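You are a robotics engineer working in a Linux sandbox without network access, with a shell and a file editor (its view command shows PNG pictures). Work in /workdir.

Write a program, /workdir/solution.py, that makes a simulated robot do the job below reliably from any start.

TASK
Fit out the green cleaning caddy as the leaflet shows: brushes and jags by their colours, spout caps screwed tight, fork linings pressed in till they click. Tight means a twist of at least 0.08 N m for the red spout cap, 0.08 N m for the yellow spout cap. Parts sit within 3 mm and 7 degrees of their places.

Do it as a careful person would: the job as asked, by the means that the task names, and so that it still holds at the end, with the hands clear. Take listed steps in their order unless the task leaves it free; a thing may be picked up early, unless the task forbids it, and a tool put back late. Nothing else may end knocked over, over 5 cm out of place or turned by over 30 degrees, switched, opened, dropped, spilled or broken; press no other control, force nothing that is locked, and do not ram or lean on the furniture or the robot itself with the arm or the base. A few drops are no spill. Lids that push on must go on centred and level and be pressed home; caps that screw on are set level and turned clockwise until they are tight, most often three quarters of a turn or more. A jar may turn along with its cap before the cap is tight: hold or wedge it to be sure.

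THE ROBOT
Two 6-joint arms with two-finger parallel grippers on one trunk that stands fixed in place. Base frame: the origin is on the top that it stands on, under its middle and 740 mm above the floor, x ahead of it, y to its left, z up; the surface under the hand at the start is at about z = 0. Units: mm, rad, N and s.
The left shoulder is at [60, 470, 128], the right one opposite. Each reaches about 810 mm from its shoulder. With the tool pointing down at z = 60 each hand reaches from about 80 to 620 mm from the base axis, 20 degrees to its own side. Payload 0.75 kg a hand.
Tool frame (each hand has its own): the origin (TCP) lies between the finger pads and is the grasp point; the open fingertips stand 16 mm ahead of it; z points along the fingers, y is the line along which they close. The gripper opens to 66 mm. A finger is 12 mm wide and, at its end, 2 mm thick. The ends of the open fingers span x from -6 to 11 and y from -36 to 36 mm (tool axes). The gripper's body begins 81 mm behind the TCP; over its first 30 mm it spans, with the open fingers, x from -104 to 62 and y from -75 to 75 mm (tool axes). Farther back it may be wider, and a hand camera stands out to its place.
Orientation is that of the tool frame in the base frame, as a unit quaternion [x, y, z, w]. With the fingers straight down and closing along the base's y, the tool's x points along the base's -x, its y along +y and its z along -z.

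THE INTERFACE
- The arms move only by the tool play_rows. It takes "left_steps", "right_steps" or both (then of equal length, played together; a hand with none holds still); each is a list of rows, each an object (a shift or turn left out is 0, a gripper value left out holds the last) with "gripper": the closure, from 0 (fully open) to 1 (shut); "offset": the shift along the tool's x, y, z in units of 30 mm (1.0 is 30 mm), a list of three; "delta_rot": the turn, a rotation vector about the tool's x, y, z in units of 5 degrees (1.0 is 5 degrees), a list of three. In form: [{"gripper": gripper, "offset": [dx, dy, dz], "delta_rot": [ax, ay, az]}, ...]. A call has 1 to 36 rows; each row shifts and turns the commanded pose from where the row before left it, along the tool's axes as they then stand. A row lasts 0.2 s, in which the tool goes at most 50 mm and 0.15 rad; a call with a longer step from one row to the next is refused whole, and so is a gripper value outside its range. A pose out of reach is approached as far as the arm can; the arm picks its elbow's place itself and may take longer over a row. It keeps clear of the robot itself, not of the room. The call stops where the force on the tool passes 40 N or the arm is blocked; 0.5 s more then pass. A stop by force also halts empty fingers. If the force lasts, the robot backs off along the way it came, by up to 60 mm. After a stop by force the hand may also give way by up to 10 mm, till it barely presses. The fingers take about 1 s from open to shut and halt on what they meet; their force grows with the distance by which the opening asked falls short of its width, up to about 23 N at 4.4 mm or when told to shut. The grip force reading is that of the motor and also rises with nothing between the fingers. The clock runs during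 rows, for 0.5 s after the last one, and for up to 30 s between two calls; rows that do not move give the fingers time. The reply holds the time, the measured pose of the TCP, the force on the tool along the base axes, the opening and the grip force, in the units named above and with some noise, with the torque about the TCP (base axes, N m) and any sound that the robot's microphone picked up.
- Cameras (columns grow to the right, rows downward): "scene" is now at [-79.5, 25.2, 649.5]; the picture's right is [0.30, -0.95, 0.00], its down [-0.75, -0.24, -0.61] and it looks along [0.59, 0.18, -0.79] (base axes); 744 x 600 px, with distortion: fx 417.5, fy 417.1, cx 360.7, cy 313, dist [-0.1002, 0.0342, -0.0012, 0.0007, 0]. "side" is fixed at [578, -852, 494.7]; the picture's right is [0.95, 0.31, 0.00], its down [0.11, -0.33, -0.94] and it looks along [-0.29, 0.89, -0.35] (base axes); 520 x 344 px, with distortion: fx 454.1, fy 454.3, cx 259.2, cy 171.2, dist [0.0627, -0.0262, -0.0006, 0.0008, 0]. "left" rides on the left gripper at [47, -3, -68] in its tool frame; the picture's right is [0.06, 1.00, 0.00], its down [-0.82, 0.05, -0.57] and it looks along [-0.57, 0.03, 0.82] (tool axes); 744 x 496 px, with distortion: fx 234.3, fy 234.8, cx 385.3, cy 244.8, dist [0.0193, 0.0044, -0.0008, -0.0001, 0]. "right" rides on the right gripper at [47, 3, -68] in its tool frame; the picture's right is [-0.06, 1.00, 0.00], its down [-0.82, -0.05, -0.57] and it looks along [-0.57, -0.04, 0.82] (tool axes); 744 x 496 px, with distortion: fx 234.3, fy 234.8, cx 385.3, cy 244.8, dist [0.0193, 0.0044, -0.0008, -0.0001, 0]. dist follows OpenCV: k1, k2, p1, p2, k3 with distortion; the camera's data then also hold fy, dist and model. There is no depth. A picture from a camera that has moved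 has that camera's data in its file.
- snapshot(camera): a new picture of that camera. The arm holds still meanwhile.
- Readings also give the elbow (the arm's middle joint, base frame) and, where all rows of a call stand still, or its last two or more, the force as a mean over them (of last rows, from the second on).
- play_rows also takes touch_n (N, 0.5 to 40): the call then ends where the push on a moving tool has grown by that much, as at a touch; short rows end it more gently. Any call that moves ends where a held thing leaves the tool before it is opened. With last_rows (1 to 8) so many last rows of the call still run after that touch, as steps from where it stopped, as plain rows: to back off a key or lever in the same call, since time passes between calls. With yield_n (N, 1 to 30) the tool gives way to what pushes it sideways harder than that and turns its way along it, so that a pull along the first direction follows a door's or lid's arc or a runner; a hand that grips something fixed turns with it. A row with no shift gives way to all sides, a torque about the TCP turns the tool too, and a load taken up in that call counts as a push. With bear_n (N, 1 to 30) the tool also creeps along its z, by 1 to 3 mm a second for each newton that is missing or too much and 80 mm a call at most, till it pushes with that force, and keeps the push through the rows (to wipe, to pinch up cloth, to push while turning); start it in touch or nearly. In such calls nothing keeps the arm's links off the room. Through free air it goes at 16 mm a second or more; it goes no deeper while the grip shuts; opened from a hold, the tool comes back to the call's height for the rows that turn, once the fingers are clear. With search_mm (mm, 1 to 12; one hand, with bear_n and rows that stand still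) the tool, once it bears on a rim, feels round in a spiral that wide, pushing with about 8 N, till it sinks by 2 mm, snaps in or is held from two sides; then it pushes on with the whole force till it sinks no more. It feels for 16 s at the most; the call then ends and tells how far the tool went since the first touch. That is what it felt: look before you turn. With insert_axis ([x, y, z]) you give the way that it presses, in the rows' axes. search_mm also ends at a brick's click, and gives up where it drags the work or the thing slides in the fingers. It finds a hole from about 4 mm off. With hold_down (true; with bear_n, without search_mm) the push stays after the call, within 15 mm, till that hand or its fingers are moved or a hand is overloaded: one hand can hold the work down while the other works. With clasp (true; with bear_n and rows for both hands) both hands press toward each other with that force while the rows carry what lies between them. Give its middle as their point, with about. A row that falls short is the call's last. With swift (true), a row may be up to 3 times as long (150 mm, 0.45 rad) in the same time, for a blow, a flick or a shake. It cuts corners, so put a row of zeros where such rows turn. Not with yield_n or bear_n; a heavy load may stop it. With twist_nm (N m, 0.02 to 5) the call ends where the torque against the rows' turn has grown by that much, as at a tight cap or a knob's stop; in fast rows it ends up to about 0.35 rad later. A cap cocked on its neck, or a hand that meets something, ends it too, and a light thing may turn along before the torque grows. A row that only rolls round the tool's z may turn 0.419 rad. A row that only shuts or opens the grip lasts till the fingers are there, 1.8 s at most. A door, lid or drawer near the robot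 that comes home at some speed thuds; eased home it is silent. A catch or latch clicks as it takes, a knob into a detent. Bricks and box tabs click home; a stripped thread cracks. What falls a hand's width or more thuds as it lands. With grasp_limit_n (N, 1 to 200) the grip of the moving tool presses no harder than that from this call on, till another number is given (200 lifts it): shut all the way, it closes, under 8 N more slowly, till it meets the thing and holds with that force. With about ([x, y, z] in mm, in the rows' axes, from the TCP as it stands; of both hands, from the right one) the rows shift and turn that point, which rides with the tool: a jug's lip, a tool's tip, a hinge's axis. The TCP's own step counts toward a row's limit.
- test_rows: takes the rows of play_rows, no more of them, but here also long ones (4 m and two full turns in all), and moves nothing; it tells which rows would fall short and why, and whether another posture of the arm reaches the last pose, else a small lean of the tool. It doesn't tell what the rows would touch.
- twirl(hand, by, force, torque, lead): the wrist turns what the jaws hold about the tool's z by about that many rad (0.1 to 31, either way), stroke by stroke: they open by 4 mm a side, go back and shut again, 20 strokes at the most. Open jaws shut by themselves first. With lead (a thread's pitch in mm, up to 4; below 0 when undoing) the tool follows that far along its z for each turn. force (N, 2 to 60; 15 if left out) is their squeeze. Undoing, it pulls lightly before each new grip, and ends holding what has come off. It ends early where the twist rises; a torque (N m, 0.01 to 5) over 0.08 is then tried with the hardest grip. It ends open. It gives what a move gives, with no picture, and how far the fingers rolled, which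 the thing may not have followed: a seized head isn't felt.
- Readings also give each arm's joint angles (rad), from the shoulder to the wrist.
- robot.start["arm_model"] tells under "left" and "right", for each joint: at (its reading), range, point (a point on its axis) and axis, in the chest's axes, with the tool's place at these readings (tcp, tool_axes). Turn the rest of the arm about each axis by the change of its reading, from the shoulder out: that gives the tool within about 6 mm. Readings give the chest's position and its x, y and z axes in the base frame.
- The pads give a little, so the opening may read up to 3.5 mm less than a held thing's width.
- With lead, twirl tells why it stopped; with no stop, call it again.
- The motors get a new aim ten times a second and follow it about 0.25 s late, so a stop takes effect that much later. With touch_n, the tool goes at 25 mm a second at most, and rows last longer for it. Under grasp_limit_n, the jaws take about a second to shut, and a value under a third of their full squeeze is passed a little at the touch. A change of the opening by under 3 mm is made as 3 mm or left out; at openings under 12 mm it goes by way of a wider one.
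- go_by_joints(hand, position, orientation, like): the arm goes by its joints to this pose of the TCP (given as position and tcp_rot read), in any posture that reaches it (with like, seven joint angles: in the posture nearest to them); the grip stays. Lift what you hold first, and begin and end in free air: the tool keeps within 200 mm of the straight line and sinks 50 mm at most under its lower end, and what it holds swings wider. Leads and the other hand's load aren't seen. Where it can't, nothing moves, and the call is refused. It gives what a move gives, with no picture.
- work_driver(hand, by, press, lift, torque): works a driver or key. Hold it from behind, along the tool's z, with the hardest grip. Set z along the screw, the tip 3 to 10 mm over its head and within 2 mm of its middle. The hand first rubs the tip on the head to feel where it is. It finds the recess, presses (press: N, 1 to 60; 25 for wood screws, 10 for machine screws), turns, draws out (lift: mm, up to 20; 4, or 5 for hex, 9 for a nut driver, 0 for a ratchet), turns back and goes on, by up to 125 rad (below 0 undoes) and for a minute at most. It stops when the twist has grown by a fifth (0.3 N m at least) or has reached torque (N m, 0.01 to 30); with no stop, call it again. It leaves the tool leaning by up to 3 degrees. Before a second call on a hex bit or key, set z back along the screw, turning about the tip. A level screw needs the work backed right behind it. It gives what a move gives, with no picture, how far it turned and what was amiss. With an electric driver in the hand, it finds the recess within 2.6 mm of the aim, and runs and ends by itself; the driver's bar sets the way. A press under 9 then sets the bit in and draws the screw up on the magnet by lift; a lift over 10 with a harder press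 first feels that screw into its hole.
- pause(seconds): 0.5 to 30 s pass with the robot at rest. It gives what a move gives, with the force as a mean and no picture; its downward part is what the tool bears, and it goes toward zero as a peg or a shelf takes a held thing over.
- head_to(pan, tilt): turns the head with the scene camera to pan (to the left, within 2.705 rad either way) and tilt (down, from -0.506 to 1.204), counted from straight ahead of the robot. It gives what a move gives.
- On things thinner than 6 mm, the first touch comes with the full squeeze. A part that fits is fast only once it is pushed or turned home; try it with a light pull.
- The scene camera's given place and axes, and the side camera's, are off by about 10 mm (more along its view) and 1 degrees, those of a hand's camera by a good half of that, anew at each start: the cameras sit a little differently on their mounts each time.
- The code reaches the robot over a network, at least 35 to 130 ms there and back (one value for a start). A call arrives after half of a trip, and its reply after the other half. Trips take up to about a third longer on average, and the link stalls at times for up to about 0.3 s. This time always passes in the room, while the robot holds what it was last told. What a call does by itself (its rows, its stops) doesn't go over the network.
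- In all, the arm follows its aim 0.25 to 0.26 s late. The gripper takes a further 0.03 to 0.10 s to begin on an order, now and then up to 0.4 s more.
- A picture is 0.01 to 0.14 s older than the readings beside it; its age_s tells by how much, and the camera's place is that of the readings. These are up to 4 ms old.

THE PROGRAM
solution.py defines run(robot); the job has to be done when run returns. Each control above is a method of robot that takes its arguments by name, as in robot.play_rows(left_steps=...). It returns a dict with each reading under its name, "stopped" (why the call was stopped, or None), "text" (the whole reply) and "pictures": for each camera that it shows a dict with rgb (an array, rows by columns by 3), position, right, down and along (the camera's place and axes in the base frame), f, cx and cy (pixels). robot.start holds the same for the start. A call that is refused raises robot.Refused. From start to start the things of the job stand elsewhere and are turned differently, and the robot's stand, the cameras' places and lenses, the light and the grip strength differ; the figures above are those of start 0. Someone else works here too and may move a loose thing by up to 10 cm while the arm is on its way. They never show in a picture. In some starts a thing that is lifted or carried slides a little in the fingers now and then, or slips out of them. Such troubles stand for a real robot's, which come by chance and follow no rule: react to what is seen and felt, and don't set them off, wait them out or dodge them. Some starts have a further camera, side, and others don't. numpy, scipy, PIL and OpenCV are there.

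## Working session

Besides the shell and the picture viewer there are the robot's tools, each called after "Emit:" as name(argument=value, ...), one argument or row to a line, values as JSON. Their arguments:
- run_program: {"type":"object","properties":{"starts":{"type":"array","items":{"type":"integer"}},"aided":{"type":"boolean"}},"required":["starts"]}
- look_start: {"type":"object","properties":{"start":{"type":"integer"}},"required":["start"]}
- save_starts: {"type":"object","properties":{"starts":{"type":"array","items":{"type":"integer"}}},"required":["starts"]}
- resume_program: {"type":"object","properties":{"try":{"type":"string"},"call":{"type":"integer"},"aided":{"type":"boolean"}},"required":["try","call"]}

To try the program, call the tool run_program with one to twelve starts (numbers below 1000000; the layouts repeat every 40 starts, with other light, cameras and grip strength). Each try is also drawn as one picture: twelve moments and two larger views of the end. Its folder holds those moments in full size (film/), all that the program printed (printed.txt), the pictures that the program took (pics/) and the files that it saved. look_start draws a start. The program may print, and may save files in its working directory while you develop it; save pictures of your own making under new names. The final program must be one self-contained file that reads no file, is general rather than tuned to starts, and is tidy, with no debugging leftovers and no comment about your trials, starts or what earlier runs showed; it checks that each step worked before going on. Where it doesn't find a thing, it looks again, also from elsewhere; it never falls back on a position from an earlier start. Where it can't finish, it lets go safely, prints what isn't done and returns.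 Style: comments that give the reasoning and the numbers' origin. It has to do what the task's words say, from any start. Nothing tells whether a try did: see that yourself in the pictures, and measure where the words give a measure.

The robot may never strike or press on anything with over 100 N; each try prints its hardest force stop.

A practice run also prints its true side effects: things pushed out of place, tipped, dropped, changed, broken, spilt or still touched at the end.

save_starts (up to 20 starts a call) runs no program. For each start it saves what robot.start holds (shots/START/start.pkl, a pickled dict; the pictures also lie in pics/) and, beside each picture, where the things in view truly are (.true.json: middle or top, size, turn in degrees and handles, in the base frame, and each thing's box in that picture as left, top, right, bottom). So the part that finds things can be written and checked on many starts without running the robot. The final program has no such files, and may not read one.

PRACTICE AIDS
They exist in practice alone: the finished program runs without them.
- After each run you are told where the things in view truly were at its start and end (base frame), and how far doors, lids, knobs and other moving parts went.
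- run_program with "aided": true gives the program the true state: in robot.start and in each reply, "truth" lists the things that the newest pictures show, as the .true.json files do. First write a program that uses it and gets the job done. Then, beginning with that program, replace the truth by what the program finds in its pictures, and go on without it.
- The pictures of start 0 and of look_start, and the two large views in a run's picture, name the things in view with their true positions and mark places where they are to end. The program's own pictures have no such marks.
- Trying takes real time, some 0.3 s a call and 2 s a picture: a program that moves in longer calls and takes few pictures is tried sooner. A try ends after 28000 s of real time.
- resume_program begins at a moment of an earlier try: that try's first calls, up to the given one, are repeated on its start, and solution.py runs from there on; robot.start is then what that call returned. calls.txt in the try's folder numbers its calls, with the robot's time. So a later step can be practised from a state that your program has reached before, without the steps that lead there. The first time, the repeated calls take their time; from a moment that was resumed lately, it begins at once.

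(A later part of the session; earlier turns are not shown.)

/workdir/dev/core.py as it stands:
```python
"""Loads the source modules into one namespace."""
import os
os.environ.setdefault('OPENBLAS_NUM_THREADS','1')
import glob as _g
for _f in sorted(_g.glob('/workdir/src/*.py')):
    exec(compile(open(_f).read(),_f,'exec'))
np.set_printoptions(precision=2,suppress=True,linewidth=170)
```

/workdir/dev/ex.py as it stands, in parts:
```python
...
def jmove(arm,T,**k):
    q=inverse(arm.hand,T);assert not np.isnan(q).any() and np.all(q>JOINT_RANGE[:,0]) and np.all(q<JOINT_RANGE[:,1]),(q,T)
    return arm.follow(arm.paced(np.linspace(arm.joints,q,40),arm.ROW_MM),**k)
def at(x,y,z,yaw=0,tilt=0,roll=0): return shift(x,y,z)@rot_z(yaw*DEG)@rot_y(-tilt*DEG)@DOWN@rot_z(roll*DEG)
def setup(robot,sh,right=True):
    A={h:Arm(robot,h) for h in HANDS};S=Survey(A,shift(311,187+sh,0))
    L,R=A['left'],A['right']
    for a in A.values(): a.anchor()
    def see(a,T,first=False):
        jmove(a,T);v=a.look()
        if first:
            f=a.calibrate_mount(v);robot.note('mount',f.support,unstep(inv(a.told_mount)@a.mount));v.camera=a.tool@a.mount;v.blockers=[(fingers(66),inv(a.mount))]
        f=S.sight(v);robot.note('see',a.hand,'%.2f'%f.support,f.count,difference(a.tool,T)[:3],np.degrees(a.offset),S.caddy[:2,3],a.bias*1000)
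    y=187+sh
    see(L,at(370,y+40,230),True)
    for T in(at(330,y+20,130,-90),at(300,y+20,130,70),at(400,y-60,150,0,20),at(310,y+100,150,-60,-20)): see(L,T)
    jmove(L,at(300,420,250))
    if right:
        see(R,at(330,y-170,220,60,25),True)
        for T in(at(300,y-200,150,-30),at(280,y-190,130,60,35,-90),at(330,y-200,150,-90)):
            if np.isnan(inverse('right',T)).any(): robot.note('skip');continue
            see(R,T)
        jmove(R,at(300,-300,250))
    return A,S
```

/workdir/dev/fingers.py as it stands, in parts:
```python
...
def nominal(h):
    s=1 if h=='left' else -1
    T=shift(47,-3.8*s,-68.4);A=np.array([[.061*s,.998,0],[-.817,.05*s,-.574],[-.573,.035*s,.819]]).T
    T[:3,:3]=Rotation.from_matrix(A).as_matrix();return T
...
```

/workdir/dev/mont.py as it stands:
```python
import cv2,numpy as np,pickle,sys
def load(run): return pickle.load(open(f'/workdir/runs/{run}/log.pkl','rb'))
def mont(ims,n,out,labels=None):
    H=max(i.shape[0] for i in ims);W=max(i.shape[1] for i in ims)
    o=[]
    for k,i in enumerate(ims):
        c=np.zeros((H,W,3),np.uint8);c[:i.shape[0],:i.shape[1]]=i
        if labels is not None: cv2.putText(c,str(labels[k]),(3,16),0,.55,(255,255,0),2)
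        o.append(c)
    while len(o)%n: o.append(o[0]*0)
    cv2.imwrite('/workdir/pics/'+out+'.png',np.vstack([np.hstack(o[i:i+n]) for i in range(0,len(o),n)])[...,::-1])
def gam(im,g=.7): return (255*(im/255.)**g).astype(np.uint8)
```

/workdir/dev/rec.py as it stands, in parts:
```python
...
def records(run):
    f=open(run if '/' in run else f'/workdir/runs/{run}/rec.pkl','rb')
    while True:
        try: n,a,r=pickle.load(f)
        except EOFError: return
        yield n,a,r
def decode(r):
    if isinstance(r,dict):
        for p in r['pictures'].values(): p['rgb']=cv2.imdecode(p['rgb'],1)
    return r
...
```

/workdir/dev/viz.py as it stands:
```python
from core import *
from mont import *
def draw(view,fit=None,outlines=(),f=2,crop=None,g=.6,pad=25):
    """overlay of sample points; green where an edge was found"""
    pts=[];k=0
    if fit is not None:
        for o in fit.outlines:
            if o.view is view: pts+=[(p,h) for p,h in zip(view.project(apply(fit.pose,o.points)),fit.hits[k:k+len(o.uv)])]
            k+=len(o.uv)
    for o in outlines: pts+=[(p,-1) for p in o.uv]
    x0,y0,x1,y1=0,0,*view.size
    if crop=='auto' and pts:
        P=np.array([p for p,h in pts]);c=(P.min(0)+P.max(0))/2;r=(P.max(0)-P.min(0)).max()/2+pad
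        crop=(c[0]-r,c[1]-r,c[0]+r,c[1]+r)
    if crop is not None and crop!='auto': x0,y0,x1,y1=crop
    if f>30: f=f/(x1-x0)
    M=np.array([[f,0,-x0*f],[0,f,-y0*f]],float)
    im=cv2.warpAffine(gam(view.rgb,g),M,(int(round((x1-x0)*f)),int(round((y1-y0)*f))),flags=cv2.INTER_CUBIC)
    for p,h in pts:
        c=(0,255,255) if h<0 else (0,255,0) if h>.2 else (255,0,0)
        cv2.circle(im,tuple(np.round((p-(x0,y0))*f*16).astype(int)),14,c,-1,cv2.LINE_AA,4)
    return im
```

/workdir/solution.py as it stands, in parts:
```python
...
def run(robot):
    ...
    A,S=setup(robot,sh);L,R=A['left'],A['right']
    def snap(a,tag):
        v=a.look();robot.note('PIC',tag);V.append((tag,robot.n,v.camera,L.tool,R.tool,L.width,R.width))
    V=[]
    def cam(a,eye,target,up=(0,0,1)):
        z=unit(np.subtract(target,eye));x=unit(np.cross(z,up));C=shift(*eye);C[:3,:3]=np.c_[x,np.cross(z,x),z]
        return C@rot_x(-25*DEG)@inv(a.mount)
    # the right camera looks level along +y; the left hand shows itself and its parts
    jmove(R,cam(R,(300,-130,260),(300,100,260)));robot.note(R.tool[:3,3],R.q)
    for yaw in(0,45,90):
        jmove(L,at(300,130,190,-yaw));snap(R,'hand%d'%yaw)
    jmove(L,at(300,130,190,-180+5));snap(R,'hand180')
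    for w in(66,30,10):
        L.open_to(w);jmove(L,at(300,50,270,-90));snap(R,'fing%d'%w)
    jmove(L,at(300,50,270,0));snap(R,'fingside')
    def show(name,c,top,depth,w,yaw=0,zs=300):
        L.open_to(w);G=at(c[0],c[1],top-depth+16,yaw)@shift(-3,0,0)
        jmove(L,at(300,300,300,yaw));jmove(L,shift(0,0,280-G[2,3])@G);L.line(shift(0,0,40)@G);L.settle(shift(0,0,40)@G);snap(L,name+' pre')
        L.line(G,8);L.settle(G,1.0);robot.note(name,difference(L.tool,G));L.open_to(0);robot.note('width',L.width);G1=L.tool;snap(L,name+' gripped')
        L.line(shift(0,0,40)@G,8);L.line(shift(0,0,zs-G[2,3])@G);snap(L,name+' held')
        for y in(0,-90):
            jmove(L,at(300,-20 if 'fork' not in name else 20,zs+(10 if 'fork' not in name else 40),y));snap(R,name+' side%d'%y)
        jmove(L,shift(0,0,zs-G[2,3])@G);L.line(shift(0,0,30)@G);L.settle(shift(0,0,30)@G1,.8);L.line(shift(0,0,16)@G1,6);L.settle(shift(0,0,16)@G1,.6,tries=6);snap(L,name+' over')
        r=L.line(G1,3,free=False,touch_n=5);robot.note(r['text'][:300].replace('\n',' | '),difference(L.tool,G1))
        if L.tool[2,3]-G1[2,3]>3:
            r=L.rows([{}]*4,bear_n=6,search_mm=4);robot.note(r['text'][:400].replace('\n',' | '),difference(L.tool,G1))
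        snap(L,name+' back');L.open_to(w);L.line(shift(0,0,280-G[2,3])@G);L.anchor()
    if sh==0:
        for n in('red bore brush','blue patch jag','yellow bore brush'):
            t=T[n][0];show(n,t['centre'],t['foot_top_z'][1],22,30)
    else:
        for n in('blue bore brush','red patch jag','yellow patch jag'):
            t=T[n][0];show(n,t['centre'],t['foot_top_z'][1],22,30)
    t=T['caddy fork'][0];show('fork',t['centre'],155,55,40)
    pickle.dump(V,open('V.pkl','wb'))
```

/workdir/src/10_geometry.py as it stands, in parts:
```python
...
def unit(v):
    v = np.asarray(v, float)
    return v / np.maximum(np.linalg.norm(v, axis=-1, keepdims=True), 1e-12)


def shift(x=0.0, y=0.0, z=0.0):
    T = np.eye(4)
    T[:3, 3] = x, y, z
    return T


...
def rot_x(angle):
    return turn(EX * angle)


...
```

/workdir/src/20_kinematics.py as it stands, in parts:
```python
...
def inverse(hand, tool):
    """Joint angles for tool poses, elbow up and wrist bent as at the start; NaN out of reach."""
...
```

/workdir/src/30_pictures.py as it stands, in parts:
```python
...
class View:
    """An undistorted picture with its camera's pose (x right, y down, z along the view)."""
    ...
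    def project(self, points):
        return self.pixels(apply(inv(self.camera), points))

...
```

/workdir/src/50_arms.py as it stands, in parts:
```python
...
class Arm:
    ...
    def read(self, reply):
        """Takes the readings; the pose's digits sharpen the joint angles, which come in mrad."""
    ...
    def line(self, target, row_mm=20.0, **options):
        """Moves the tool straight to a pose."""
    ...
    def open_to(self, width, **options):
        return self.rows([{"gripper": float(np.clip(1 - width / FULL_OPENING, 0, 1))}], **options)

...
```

```bash
cd /workdir; python3 - <<'E'
s=open('solution.py').read()
s=s.replace("jmove(R,cam(R,(300,-130,260),(300,100,260)))","jmove(R,cam(R,(300,-130,260),(300,100,260),(1,0,0)))")
s=s.replace("""    for w in(66,30,10):
        L.open_to(w);jmove(L,at(300,50,270,-90));snap(R,'fing%d'%w)
    jmove(L,at(300,50,270,0));snap(R,'fingside')""","""    jmove(L,at(300,180,220,-90));jmove(R,cam(R,(300,30,270),(300,150,270),(1,0,0)))
    for w in(66,30,10):
        L.open_to(w);jmove(L,at(300,180,220,-90));snap(R,'fing%d'%w)
    jmove(L,at(300,180,220,0));snap(R,'fingside')
    jmove(R,cam(R,(300,40,175),(300,150,175),(1,0,0)))""")
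s=s.replace("zs=300","zs=190").replace("at(300,300,300,yaw)","at(300,300,220,yaw)").replace("280-G","zs-G")
s=s.replace("at(300,-20 if 'fork' not in name else 20,zs+(10 if 'fork' not in name else 40),y)","at(300,175 if 'fork' not in name else 200,220,y)")
s=s.replace("jmove(L,shift(0,0,zs-G[2,3])@G);L.line(shift(0,0,30)","jmove(L,at(300,300,220,yaw));jmove(L,shift(0,0,zs-G[2,3])@G);L.line(shift(0,0,30)")
s=s.replace("if sh==0:","if sh==50:").replace("155,55,40)","155,55,40,zs=215)")
open('solution.py','w').write(s)
E
cd dev; python3 - <<'E'
from ex import *
from fingers import nominal
def cam(eye,target,up=(0,0,1)):
    z=unit(np.subtract(target,eye));x=unit(np.cross(z,up));C=shift(*eye);C[:3,:3]=np.c_[x,np.cross(z,x),z]
    return C@rot_x(-25*DEG)@inv(nominal('right'))
for e in((300,-130,260),(300,30,270),(300,40,175)):
  for u in(1,-1):T=cam(e,np.add(e,(0,100,0)),(u,0,0));print(T[:3,3],inverse('right',T))
for T in(at(455,150,190),at(455,212,190)): print(inverse('left',T))
for y in(287,):print([inverse('right',T) for T in(at(330,y-170,220,60,25),at(300,y-200,150,-30),at(280,y-190,130,60,35,-90),at(330,y-200,150,-90))])
E
```

```text
[265.49 -54.43 260.93] [ 0.91 -0.09  2.27  2.39  0.76  2.1 ]
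[334.51 -54.43 259.07] [ 0.62  0.21  1.89  1.8   1.19 -0.63]
[265.49 105.57 270.93] [1.15 0.29 1.71 2.6  0.5  1.99]
[334.51 105.57 269.07] [ 0.89  0.53  1.34  1.82  0.9  -0.45]
[265.49 115.57 175.93] [1.16 0.48 1.77 2.77 0.72 1.79]
[334.51 115.57 174.07] [ 0.9   0.69  1.4   1.98  0.96 -0.71]
[-0.68  0.57  0.87  0.    1.71 -0.68]
[-0.58  0.4   1.14  0.    1.6  -0.58]
[array([1.15,  nan,  nan,  nan,  nan,  nan]), array([1.16,  nan,  nan,  nan,  nan,  nan]), array([ 1.24,  0.53,  1.26, -0.16,  0.76, -1.3 ]), array([1.12,  nan,  nan,  nan,  nan,  nan])]
```

```bash
cd /workdir; sed -i 's/(1,0,0)))/(-1,0,0)))/g' solution.py; sed -i 's/^    if right:$/    y=min(y,215)\n    if right:/' dev/ex.py
```

```text
(no output)
```

Emit:
run_program(
  starts=[8,14],
  aided=true,
)

```text
start 8: the program ran to its end; ended at 278 s after 168 calls; force stops 0; side effects: none; picture: runs/008_start8/film.png
truly, at the start (base frame, mm): caddy fork middle [445.0, 475.0, 85.0], turned -90.0 degrees; caddy fork middle [445.0, 545.0, 85.0], turned -90.0 degrees; three colour tip block middle [203.0, 587.0, 32.0], turned 54.0 degrees; red bore brush middle [455.0, 212.0, 56.0], turned -90.0 degrees; yellow bore brush middle [455.0, 380.0, 56.0], turned -90.0 degrees; blue bore brush middle [455.0, 156.0, 56.0], turned -90.0 degrees; red patch jag middle [455.0, 100.0, 47.0], turned -90.0 degrees; yellow patch jag middle [455.0, 268.0, 47.0], turned -90.0 degrees; blue patch jag middle [455.0, 324.0, 47.0], turned -90.0 degrees; square solvent bottle middle [317.0, -53.0, 55.0], turned 39.0 degrees; square oil bottle middle [209.0, -30.0, 52.0], turned 177.0 degrees; patch tin middle [166.0, 41.0, 15.0], turned -29.0 degrees; wooden rod handle middle [410.0, -155.0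, 71.0], turned -90.0 degrees; brass rod guide middle [339.0, -158.0, 27.0], turned 180.0 degrees; orange fork lining middle [480.0, 652.0, 25.0], turned 44.0 degrees; orange fork lining middle [370.0, 630.0, 34.0], turned -90.0 degrees
truly, at the end (base frame, mm): caddy fork middle [444.0, 475.0, 85.0], turned -90.0 degrees; caddy fork middle [445.0, 545.0, 85.0], turned -90.0 degrees; three colour tip block middle [203.0, 587.0, 32.0], turned 54.0 degrees; red bore brush middle [456.0, 212.0, 56.0], turned -104.0 degrees; yellow bore brush middle [455.0, 381.0, 56.0], turned -106.0 degrees; blue bore brush middle [455.0, 156.0, 56.0], turned -90.0 degrees; red patch jag middle [455.0, 100.0, 47.0], turned -90.0 degrees; yellow patch jag middle [455.0, 268.0, 47.0], turned -90.0 degrees; blue patch jag middle [454.0, 325.0, 47.0], turned -92.0 degrees; square solvent bottle middle [317.0, -53.0, 55.0], turned 39.0 degrees; square oil bottle middle [209.0, -30.0, 52.0], turned 177.0 degrees; patch tin middle [166.0, 41.0, 15.0], turned -29.0 degrees; wooden rod handle middle [410.0, -155.0, 71.0], turned -90.0 degrees; brass rod guide middle [339.0, -158.0, 27.0], turned 180.0 degrees; orange fork lining middle [480.0, 652.0, 25.0], turned 44.0 degrees; orange fork lining middle [370.0, 630.0, 34.0], turned -90.0 degrees

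start 14: the program ran to its end; ended at 306 s after 183 calls; force stops 0; side effects: none; picture: runs/008_start14/film.png
truly, at the start (base frame, mm): caddy fork middle [445.0, 525.0, 85.0], turned -90.0 degrees; caddy fork middle [445.0, 595.0, 85.0], turned -90.0 degrees; three colour tip block middle [217.0, 594.0, 32.0], turned 35.0 degrees; red bore brush middle [455.0, 262.0, 56.0], turned -90.0 degrees; yellow bore brush middle [455.0, 430.0, 56.0], turned -90.0 degrees; blue bore brush middle [455.0, 206.0, 56.0], turned -90.0 degrees; red patch jag middle [455.0, 150.0, 47.0], turned -90.0 degrees; yellow patch jag middle [455.0, 318.0, 47.0], turned -90.0 degrees; blue patch jag middle [455.0, 374.0, 47.0], turned -90.0 degrees; square solvent bottle middle [335.0, -73.0, 55.0], turned -96.0 degrees; square oil bottle middle [197.0, 76.0, 52.0], turned -125.0 degrees; patch tin middle [174.0, 287.0, 21.0], turned 4.0 degrees; wooden rod handle middle [410.0, -105.0, 71.0], turned -90.0 degrees; brass rod guide middle [389.0, 3.0, 27.0], turned -28.0 degrees; orange fork lining middle [499.0, 674.0, 25.0], turned -39.0 degrees; orange fork lining middle [406.0, 698.0, 25.0], turned 25.0 degrees
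truly, at the end (base frame, mm): caddy fork middle [373.0, 526.0, 67.0], turned -91.0 degrees; caddy fork middle [445.0, 595.0, 85.0], turned -90.0 degrees; three colour tip block middle [217.0, 594.0, 32.0], turned 35.0 degrees; red bore brush middle [455.0, 262.0, 56.0], turned -90.0 degrees; yellow bore brush middle [455.0, 430.0, 56.0], turned -90.0 degrees; blue bore brush middle [456.0, 205.0, 56.0], turned -103.0 degrees; red patch jag middle [455.0, 150.0, 47.0], turned -102.0 degrees; yellow patch jag middle [455.0, 318.0, 47.0], turned -107.0 degrees; blue patch jag middle [455.0, 374.0, 47.0], turned -90.0 degrees; square solvent bottle middle [335.0, -73.0, 55.0], turned -96.0 degrees; square oil bottle middle [197.0, 76.0, 52.0], turned -125.0 degrees; patch tin middle [174.0, 287.0, 21.0], turned 4.0 degrees; wooden rod handle middle [410.0, -105.0, 71.0], turned -90.0 degrees; brass rod guide middle [389.0, 3.0, 27.0], turned -28.0 degrees; orange fork lining middle [499.0, 674.0, 25.0], turned -39.0 degrees; orange fork lining middle [406.0, 698.0, 25.0], turned 25.0 degrees
```

```bash
cd /workdir; cut -c1-330 runs/008_start14/log.txt | grep -v PIC; grep -v PIC runs/008_start8/log.txt | cut -c1-200 | grep -v '| left'
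```

```text
   4    3.3 mount 0.925624 [ 4.92 -0.    3.65  0.   -0.   -0.  ]
   4    3.3 see left 0.94 400 [-3.12 -5.05 -0.59] [ 0.2  -0.12 -0.16 -2.35  0.37  0.57] [307.45 284.85] [-1.45 -2.44  0.35 -0.19 -2.25 -1.15]
   6    7.3 see left 0.88 388 [ 0.62 -1.42 -1.18] [ 0.17 -0.08 -0.13 -2.43  0.17  0.45] [308.15 284.1 ] [-1.5  -2.59 -0.59 -1.2  -0.66 -1.21]
   8   13.0 see left 0.97 391 [-1.48  1.9  -0.65] [ 0.54 -0.1  -0.1  -2.34  0.23  1.71] [308.15 287.31] [-1.42 -1.99 -2.04  0.56 -1.4  -0.76]
  10   16.2 see left 0.98 200 [ 0.06 -3.56 -0.86] [ 0.38  0.12 -0.32 -2.42  0.27  1.22] [308.74 285.62] [-0.59 -2.79 -2.    0.89 -0.64 -0.2 ]
  12   19.5 see left 0.95 399 [ 0.53 -0.56 -1.06] [ 0.38  0.14 -0.37 -2.4   0.29  1.19] [308.96 285.49] [-1.73 -2.19 -3.24  1.43  1.59  0.64]
  15   26.1 mount 0.92584807 [-3.43 -0.37 10.   -0.01 -0.   -0.  ]
  15   26.1 see right 0.86 400 [-0.99  9.31  5.12] [-0.02 -0.44 -0.02  1.   -3.03 -4.3 ] [313.37 292.07] [-0.45 -1.04 -3.07 -0.01  0.18  0.09]
  17   30.3 see right 0.85 200 [-1.9  -1.39 -1.34] [ 0.22 -0.55 -0.05  0.67 -2.56 -3.94] [312.82 290.82] [-0.37 -3.06 -2.64 -0.56 -1.    0.51]
  19   36.7 see right 0.78 399 [-2.28  0.44 -0.64] [ 0.41 -0.53 -0.05  0.56 -2.79 -3.69] [312.54 291.69] [-0.13 -3.33 -2.79  0.92 -0.07 -0.09]
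  21   44.6 see right 0.00 0 [-0.68 -0.6  -1.83] [ 0.41 -0.53 -0.05  0.56 -2.79 -3.69] [312.54 291.69] [-0.37 -6.58  1.66 -0.12 -2.61 -0.19]
  23   52.3 [329.79 -63.76 261.16] [ 0.59  0.19  1.92  1.77  1.26 -0.55]
  53   90.7 blue bore brush [ 0.08 -0.41 -0.26  0.   -0.    0.  ]
  54   91.8 width 9.0
  73  117.0 STOP play_rows stopped in row 4 (left hand): the force on the tool changed by as much as was asked; the commanded pose now lies on the row's line, as far along as the tool got
  73  117.0 t: 117.0 | left_position: [456.5, 205.2, 98.4] | left_tcp_rot: [0.001, 1.0, 0.019, 0.012] | left_contact_force: [-1.9, 1.4, -0.8] | left_ft_torque: [-0.09, -0.19, 0.02] | left_grip_width: 9.0 | left_grasp_force: 30.2 | left_joint angles: [0.607, 0.457, 0.0, 1.358, -0.047, 1.328, 0.618] | left_elbow: [213.0, 363.9,  [
  74  135.6 t: 135.6 | left_position: [456.1, 204.2, 81.5] | left_tcp_rot: [-0.01, 1.0, 0.02, 0.015] | left_contact_force: [5.3, 0.3, 8.0] | left_mean force: [-0.21, 0.96, 6.89] | left_ft_torque: [0.14, 0.0, 0.02] | left_grip_width: 8.7 | left_grasp_force: 29.7 | left_joint angles: [0.613, 0.473, 0.0, 1.393, -0.051, 1.278, 0.646
  85  151.3 red patch jag [-0.27  0.53 -0.65 -0.   -0.   -0.  ]
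  86  152.5 width 4.2
 109  182.4 STOP play_rows stopped in row 5 (left hand): the force on the tool changed by as much as was asked; the commanded pose now lies on the row's line, as far along as the tool got
 109  182.4 t: 182.4 | left_position: [456.7, 147.8, 78.9] | left_tcp_rot: [0.004, 1.0, 0.016, 0.013] | left_contact_force: [-2.3, 2.8, -1.2] | left_ft_torque: [-0.08, -0.09, -0.03] | left_grip_width: 4.2 | left_grasp_force: 30.3 | left_joint angles: [0.698, 0.599, 0.0, 1.187, -0.042, 1.358, 0.698] | left_elbow: [226.9, 329.9, [
 110  189.9 STOP play_rows stopped in row 4 (left hand): it sank and bears again, or is held from two sides; the commanded pose is now the measured one
 110  189.9 t: 189.9 | left_position: [458.9, 147.4, 68.1] | left_tcp_rot: [-0.002, 1.0, 0.018, 0.016] | left_contact_force: [1.3, -1.2, 3.8] | left_mean force: [-0.53, 1.18, 6.07] | left_ft_torque: [0.16, 0.07, 0.03] | left_grip_width: 4.5 | left_grasp_force: 30.1 | left_joint angles: [0.698, 0.614, 0.0, 1.196, -0.049, 1.332, 0
 125  208.0 yellow patch jag [ 0.82 -0.35  0.43 -0.   -0.    0.  ]
 126  209.2 width 6.2
 145  234.7 STOP play_rows stopped in row 4 (left hand): the force on the tool changed by as much as was asked; the commanded pose now lies on the row's line, as far along as the tool got
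 145  234.7 t: 234.7 | left_position: [458.9, 316.7, 82.4] | left_tcp_rot: [0.009, 1.0, 0.017, 0.011] | left_contact_force: [-0.4, -0.1, 0.7] | left_ft_torque: [-0.08, -0.12, 0.04] | left_grip_width: 5.9 | left_grasp_force: 30.7 | left_joint angles: [0.386, 0.311, 0.0, 1.649, -0.044, 1.176, 0.386] | left_elbow: [197.1, 413.9,  [
 146  238.1 STOP play_rows stopped in row 4 (left hand): it sank and bears again, or is held from two sides; the commanded pose is now the measured one
 146  238.1 t: 238.1 | left_position: [460.7, 317.1, 68.0] | left_tcp_rot: [0.006, 1.0, 0.021, 0.012] | left_contact_force: [-0.9, -0.6, 6.0] | left_mean force: [0.03, 0.48, 4.91] | left_ft_torque: [0.03, 0.2, 0.03] | left_grip_width: 6.2 | left_grasp_force: 30.0 | left_joint angles: [0.386, 0.335, 0.0, 1.663, -0.051, 1.14, 0.39
 156  251.9 fork [ 0.72 -0.45 -0.08 -0.    0.01 -0.  ]
 157  253.1 width 15.4
 178  282.6 STOP play_rows stopped in row 8 (left hand): the force on the tool changed by as much as was asked; the commanded pose now lies on the row's line, as far along as the tool got
 178  282.6 t: 282.6 | left_position: [451.0, 522.4, 133.7] | left_tcp_rot: [0.008, 1.0, 0.02, 0.013] | left_contact_force: [-1.1, 0.1, 0.2] | left_ft_torque: [-0.02, -0.21, 0.01] | left_grip_width: 15.1 | left_grasp_force: 30.0 | left_joint angles: [-0.115, 0.138, 0.0, 1.716, -0.038, 1.258, -0.12] | left_elbow: [158.9, 482.1, [
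 179  300.0 t: 300.0 | left_position: [451.7, 520.4, 128.4] | left_tcp_rot: [0.006, 0.999, 0.027, 0.016] | left_contact_force: [-1.2, 2.6, 10.1] | left_mean force: [-1.07, 0.74, 6.46] | left_ft_torque: [0.18, 0.13, 0.05] | left_grip_width: 15.4 | left_grasp_force: 30.3 | left_joint angles: [-0.103, 0.14, 0.0, 1.731, -0.052, 1.23
   4    3.6 mount 0.9426141 [ 6.31  2.03  5.02 -0.01  0.02  0.  ]
   4    3.6 see left 0.98 396 [ 3.61  0.11 -1.43] [-0.14  0.17  0.04  0.87 -1.04 -2.73] [312.81 243.11] [ 0.73 -0.12 -0.06 -0.88 -2.3  -1.41]
   6    7.7 see left 0.94 386 [ 0.17  0.55 -1.81] [-0.22  0.16  0.1   1.1  -1.33 -2.91] [314.29 242.9 ] [ 0.53 -1.37 -0.87 -0.44 -1.25  0.46]
   8   13.6 see left 0.99 387 [ 0.28  0.5  -0.86] [-0.28  0.16  0.09  1.08 -1.28 -3.14] [313.93 242.5 ] [-0.58 -1.73 -1.98  0.33  0.41 -2.26]
  10   17.0 see left 0.97 213 [-0.69  0.05 -0.65] [-0.28  0.2   0.06  1.   -1.24 -3.12] [313.77 242.15] [-0.51 -2.25 -2.29  0.78 -0.8  -0.12]
  12   20.4 see left 0.98 400 [0.25 0.   0.61] [-0.35  0.22  0.03  1.05 -1.21 -3.36] [313.62 241.82] [ 0.36 -2.01 -2.23 -0.64  0.11  0.91]
  15   27.2 mount 0.969195 [ 1.55  2.55  6.08 -0.    0.   -0.01]
  15   27.2 see right 0.88 397 [-3.15 -4.21 -7.38] [ 1.18  0.31 -0.12 -3.79  1.66  1.52] [310.67 237.49] [-2.12 -0.35 -2.8   1.03 -1.07 -1.23]
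  17   31.2 see right 0.74 300 [ 2.04  0.89 -3.05] [ 0.79  0.51 -0.38 -3.17  1.67  0.89] [311.31 237.52] [-1.2  -4.03  0.19 -0.38 -3.09 -0.27]
  19   38.0 see right 0.77 400 [ 3.01  0.05 -1.29] [ 0.8   0.5  -0.32 -3.35  1.61  0.78] [311.91 237.31] [-0.07 -5.71  1.21 -1.25 -4.89  3.02]
  21   46.0 see right 0.97 192 [ 0.65  2.01 -0.94] [ 0.77  0.55 -0.47 -3.32  1.77  0.74] [311.97 237.46] [-0.04 -9.79  6.01 -1.   -7.79  2.97]
  23   54.0 [327.79 -58.86 255.32] [ 0.6   0.18  1.94  1.86  1.16 -0.64]
  54   94.4 red bore brush [-0.45  0.12  0.17  0.    0.    0.  ]
  55   95.6 width 4.8
  74  121.5 STOP play_rows stopped in row 3 (left hand): the force on the tool changed by as much as was asked; the commanded pose now lies on the row's line, as far along as the tool got
  75  129.3 STOP play_rows stopped in row 4 (left hand): it sank and bears again, or is held from two sides; the commanded pose is now the measured one
  85  142.9 blue patch jag [ 0.34 -0.26 -0.18  0.    0.   -0.  ]
  86  144.2 width 8.2
 116  186.5 yellow bore brush [-0.57 -0.27 -0.43 -0.   -0.    0.  ]
 117  187.7 width 7.1
 134  212.6 STOP play_rows stopped in row 5 (left hand): the force on the tool changed by as much as was asked; the commanded pose now lies on the row's line, as far along as the tool got
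 146  246.2 fork [ 0.02 -0.14  0.35  0.    0.   -0.  ]
 147  247.4 width 15.3
```

```bash
cd /workdir/dev; cat > v8.py <<'E'
from viz import *
from rec import *
def pics(run):
    V=pickle.load(open(f'/workdir/runs/{run}/V.pkl','rb'));N={v[1]:v for v in V};out={}
    for k,(n,a,r) in enumerate(records(run)):
        if k in N:
            v=View(decode(r)['pictures'][a['camera']]);v.camera=N[k][2];v.L,v.R,v.wl,v.wr=N[k][3:];v.h=a['camera'];v.truth=r.get('truth');out[N[k][0]]=v
    return out
E
cat > /tmp/c.py <<'E'
import sys;sys.path.insert(0,'/workdir/dev')
from v8 import *
P=pics('008_start8');print(list(P))
K=['hand0','hand45','hand90','hand180','fing66','fing30','fing10','fingside']
mont([np.rot90(gam(P[k].rgb,.5),-1)[:600] .copy() for k in K],4,'a',K)
E
python3 /tmp/c.py
```

```text
['hand0', 'hand45', 'hand90', 'hand180', 'fing66', 'fing30', 'fing10', 'fingside', 'red bore brush pre', 'red bore brush gripped', 'red bore brush held', 'red bore brush side0', 'red bore brush side-90', 'red bore brush over', 'red bore brush back', 'blue patch jag pre', 'blue patch jag gripped', 'blue patch jag held', 'blue patch jag side0', 'blue patch jag side-90', 'blue patch jag over', 'blue patch jag back', 'yellow bore brush pre', 'yellow bore brush gripped', 'yellow bore brush held', 'yellow bore brush side0', 'yellow bore brush side-90', 'yellow bore brush over', 'yellow bore brush back', 'fork pre', 'fork gripped', 'fork held', 'fork side0', 'fork side-90', 'fork over', 'fork back']
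```

View /workdir/pics/a.png

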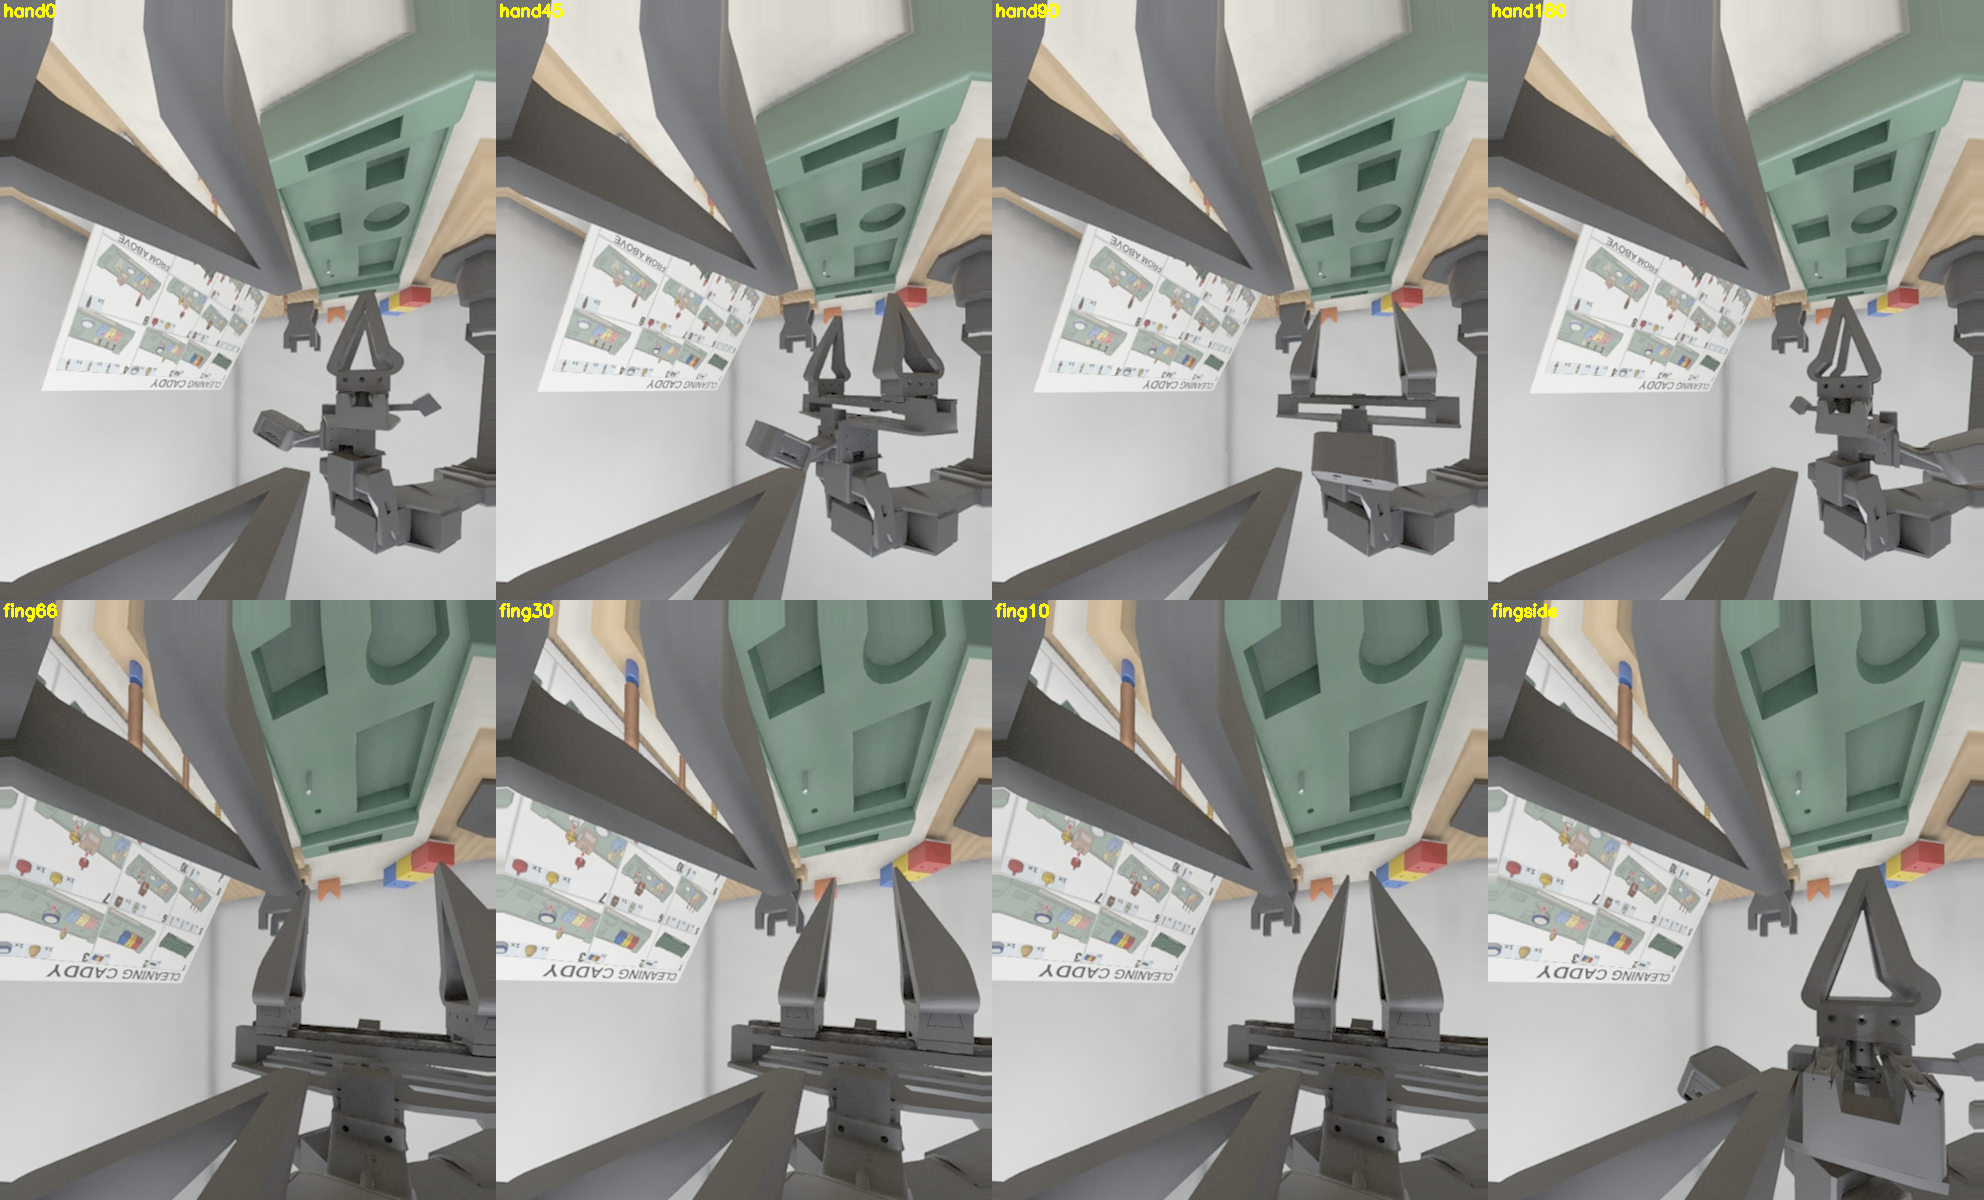

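```bash
cd /workdir/dev; cat >> viz.py <<'E'
def ortho(v,O,a,b,ra,rb,s,grid=10,g=.55,lab=2):
    """picture laid on the plane O+u*a+w*b; u runs right, w runs up"""
    u=np.arange(ra[0],ra[1],1/s);w=np.arange(rb[1],rb[0],-1/s)
    P=np.asarray(O,float)+u[None,:,None]*np.asarray(a)+w[:,None,None]*np.asarray(b);uv=v.project(P).astype(np.float32)
    im=cv2.remap(gam(v.rgb,g),uv[...,0],uv[...,1],cv2.INTER_CUBIC);o=im.copy()
    for k in range(int(np.ceil(ra[0]/grid)),int(ra[1]/grid)+1):
        x=int(round((k*grid-ra[0])*s));cv2.line(o,(x,0),(x,len(w)),(0,255,255) if k else (255,0,0))
        if k%lab==0: cv2.putText(im,'%g'%(k*grid),(x-8,10),0,.35,(0,0,255));cv2.putText(o,'%g'%(k*grid),(x-8,10),0,.35,(0,0,255))
    for k in range(int(np.ceil(rb[0]/grid)),int(rb[1]/grid)+1):
        y=int(round((rb[1]-k*grid)*s));cv2.line(o,(0,y),(len(u),y),(0,255,255) if k else (255,0,0))
        if k%lab==0: cv2.putText(im,'%g'%(k*grid),(0,y+3),0,.35,(0,0,255));cv2.putText(o,'%g'%(k*grid),(0,y+3),0,.35,(0,0,255))
    return cv2.addWeighted(im,.7,o,.3,0)
E
cat > /tmp/c.py <<'E'
import sys;sys.path.insert(0,'/workdir/dev')
from v8 import *
P=pics('008_start8');I=[]
for k,ax in(('hand0',0),('hand90',1),('fingside',0),('fing30',1)):
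    v=P[k];T=v.L
    if k[0]=='h': I.append(ortho(v,T[:3,3],T[:3,ax],-T[:3,2],(-130,130),(-30,250),2.9,g=.45))
    else: I.append(ortho(v,T[:3,3],T[:3,ax],-T[:3,2],(-80,80),(-25,130),4.7,g=.45))
mont(I,2,'a')
E
python3 /tmp/c.py
```

```text
(no output)
```

View /workdir/pics/a.png

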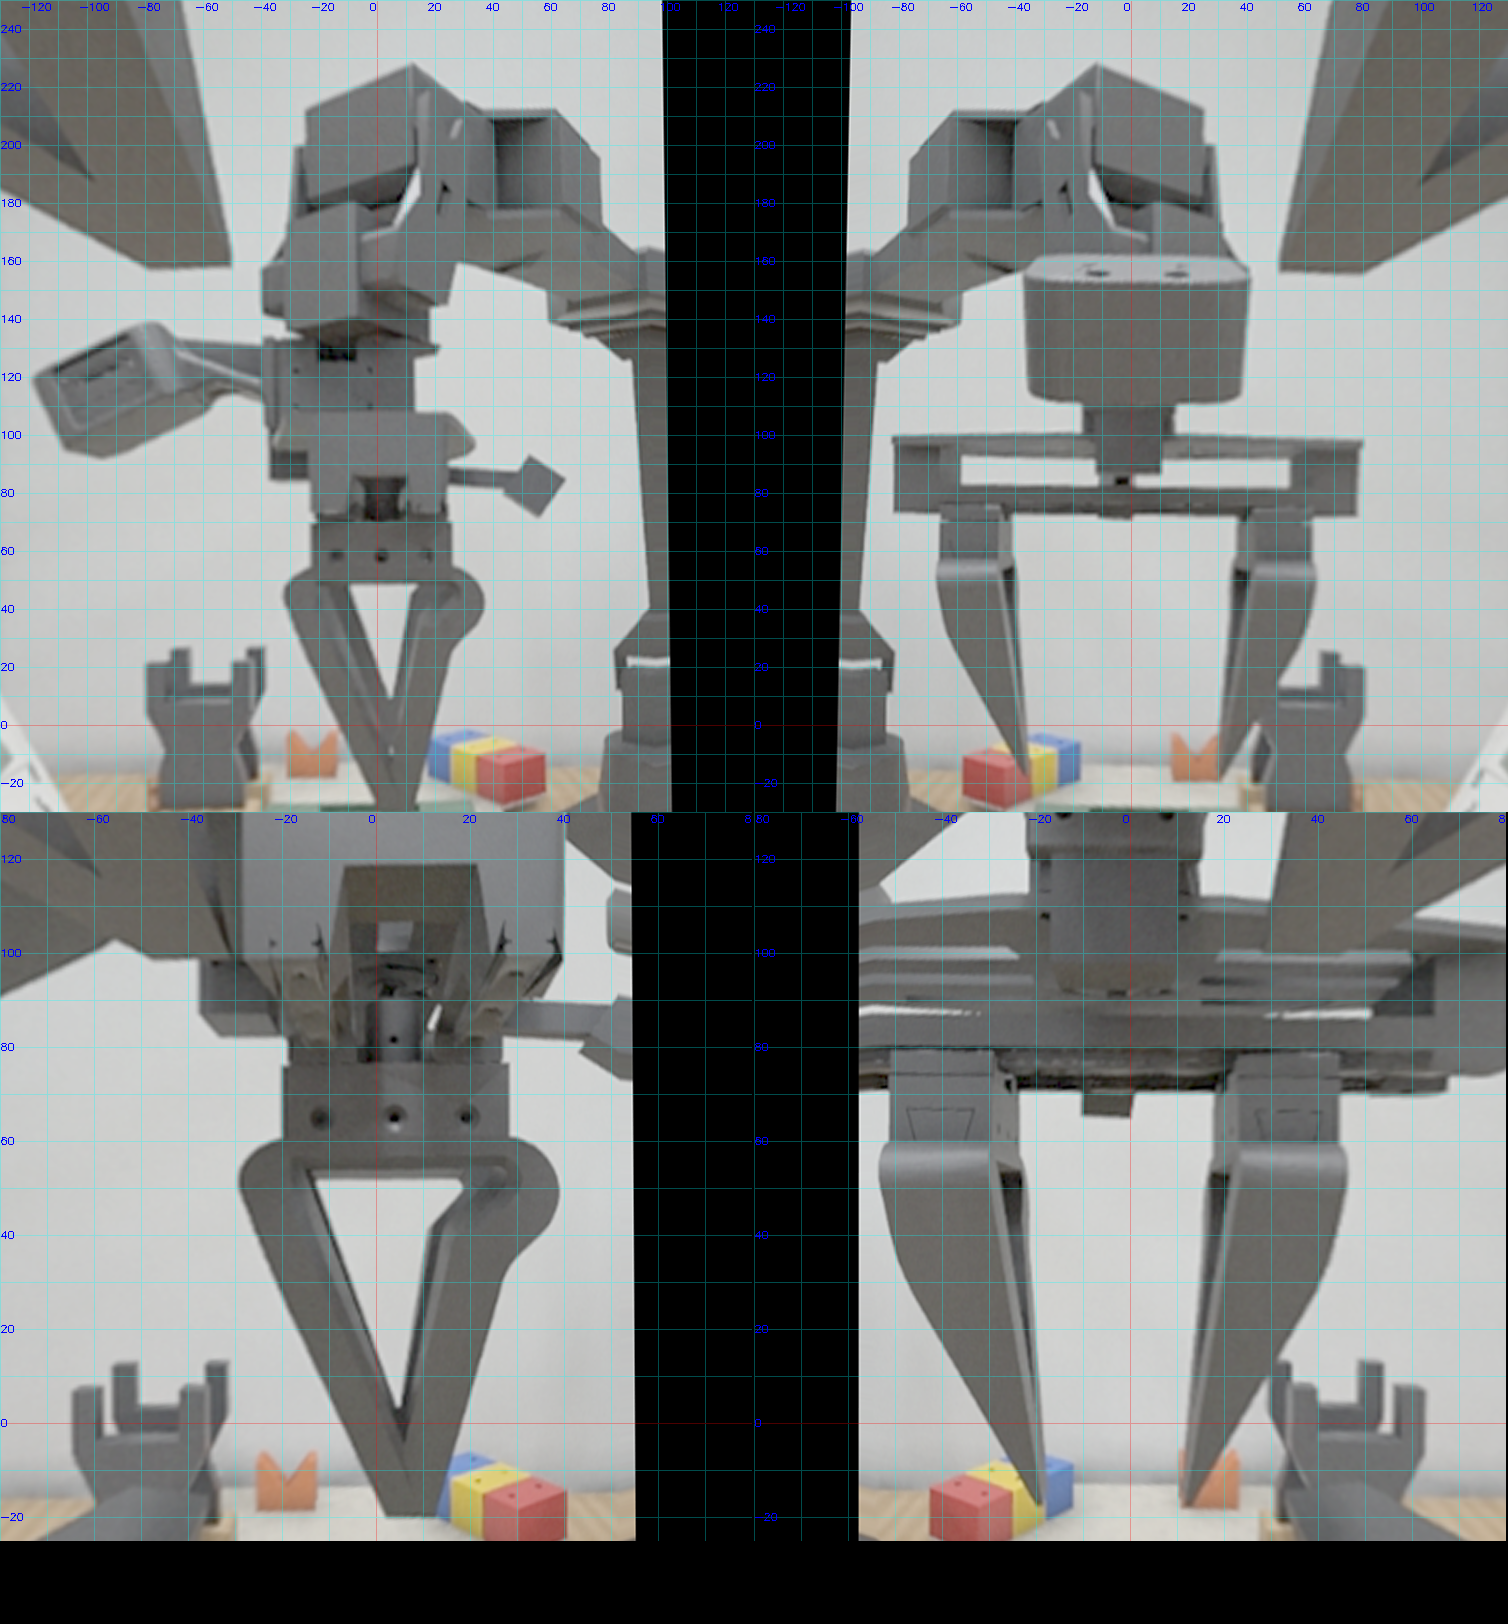

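```bash
cd /workdir/dev; cat > /tmp/c.py <<'E'
import sys;sys.path.insert(0,'/workdir/dev')
from v8 import *
P={**pics('008_start14'),**pics('008_start8')};I=[]
for n in('red bore brush','yellow bore brush','blue bore brush','red patch jag','yellow patch jag','blue patch jag'):
    v=P[n+' side-90'];T=v.L;I.append(ortho(v,T[:3,3]+3*T[:3,0],T[:3,1],-T[:3,2],(-16,16),(-75,12),8,g=.7,grid=5))
A=np.hstack(I);I=[]
for k,ax,r in(('fork side0',0,55),('fork side-90',1,30)):
    v=P[k];T=v.L;I.append(ortho(v,T[:3,3]+(-8*T[:3,1] if ax==0 else -42*T[:3,0]),T[:3,ax],-T[:3,2],(-r,r),(-110,50),4.5,g=.5))
v=P['fork side0'];I.append(cv2.resize(np.rot90(gam(v.rgb,.6)).copy(),None,fx=.967,fy=.967)[:720])
I[-1]=np.pad(I[-1],((0,720-len(I[-1])),(0,0),(0,0)))
mont([A,np.hstack(I)],1,'a')
E
python3 /tmp/c.py
```

```text
(no output)
```

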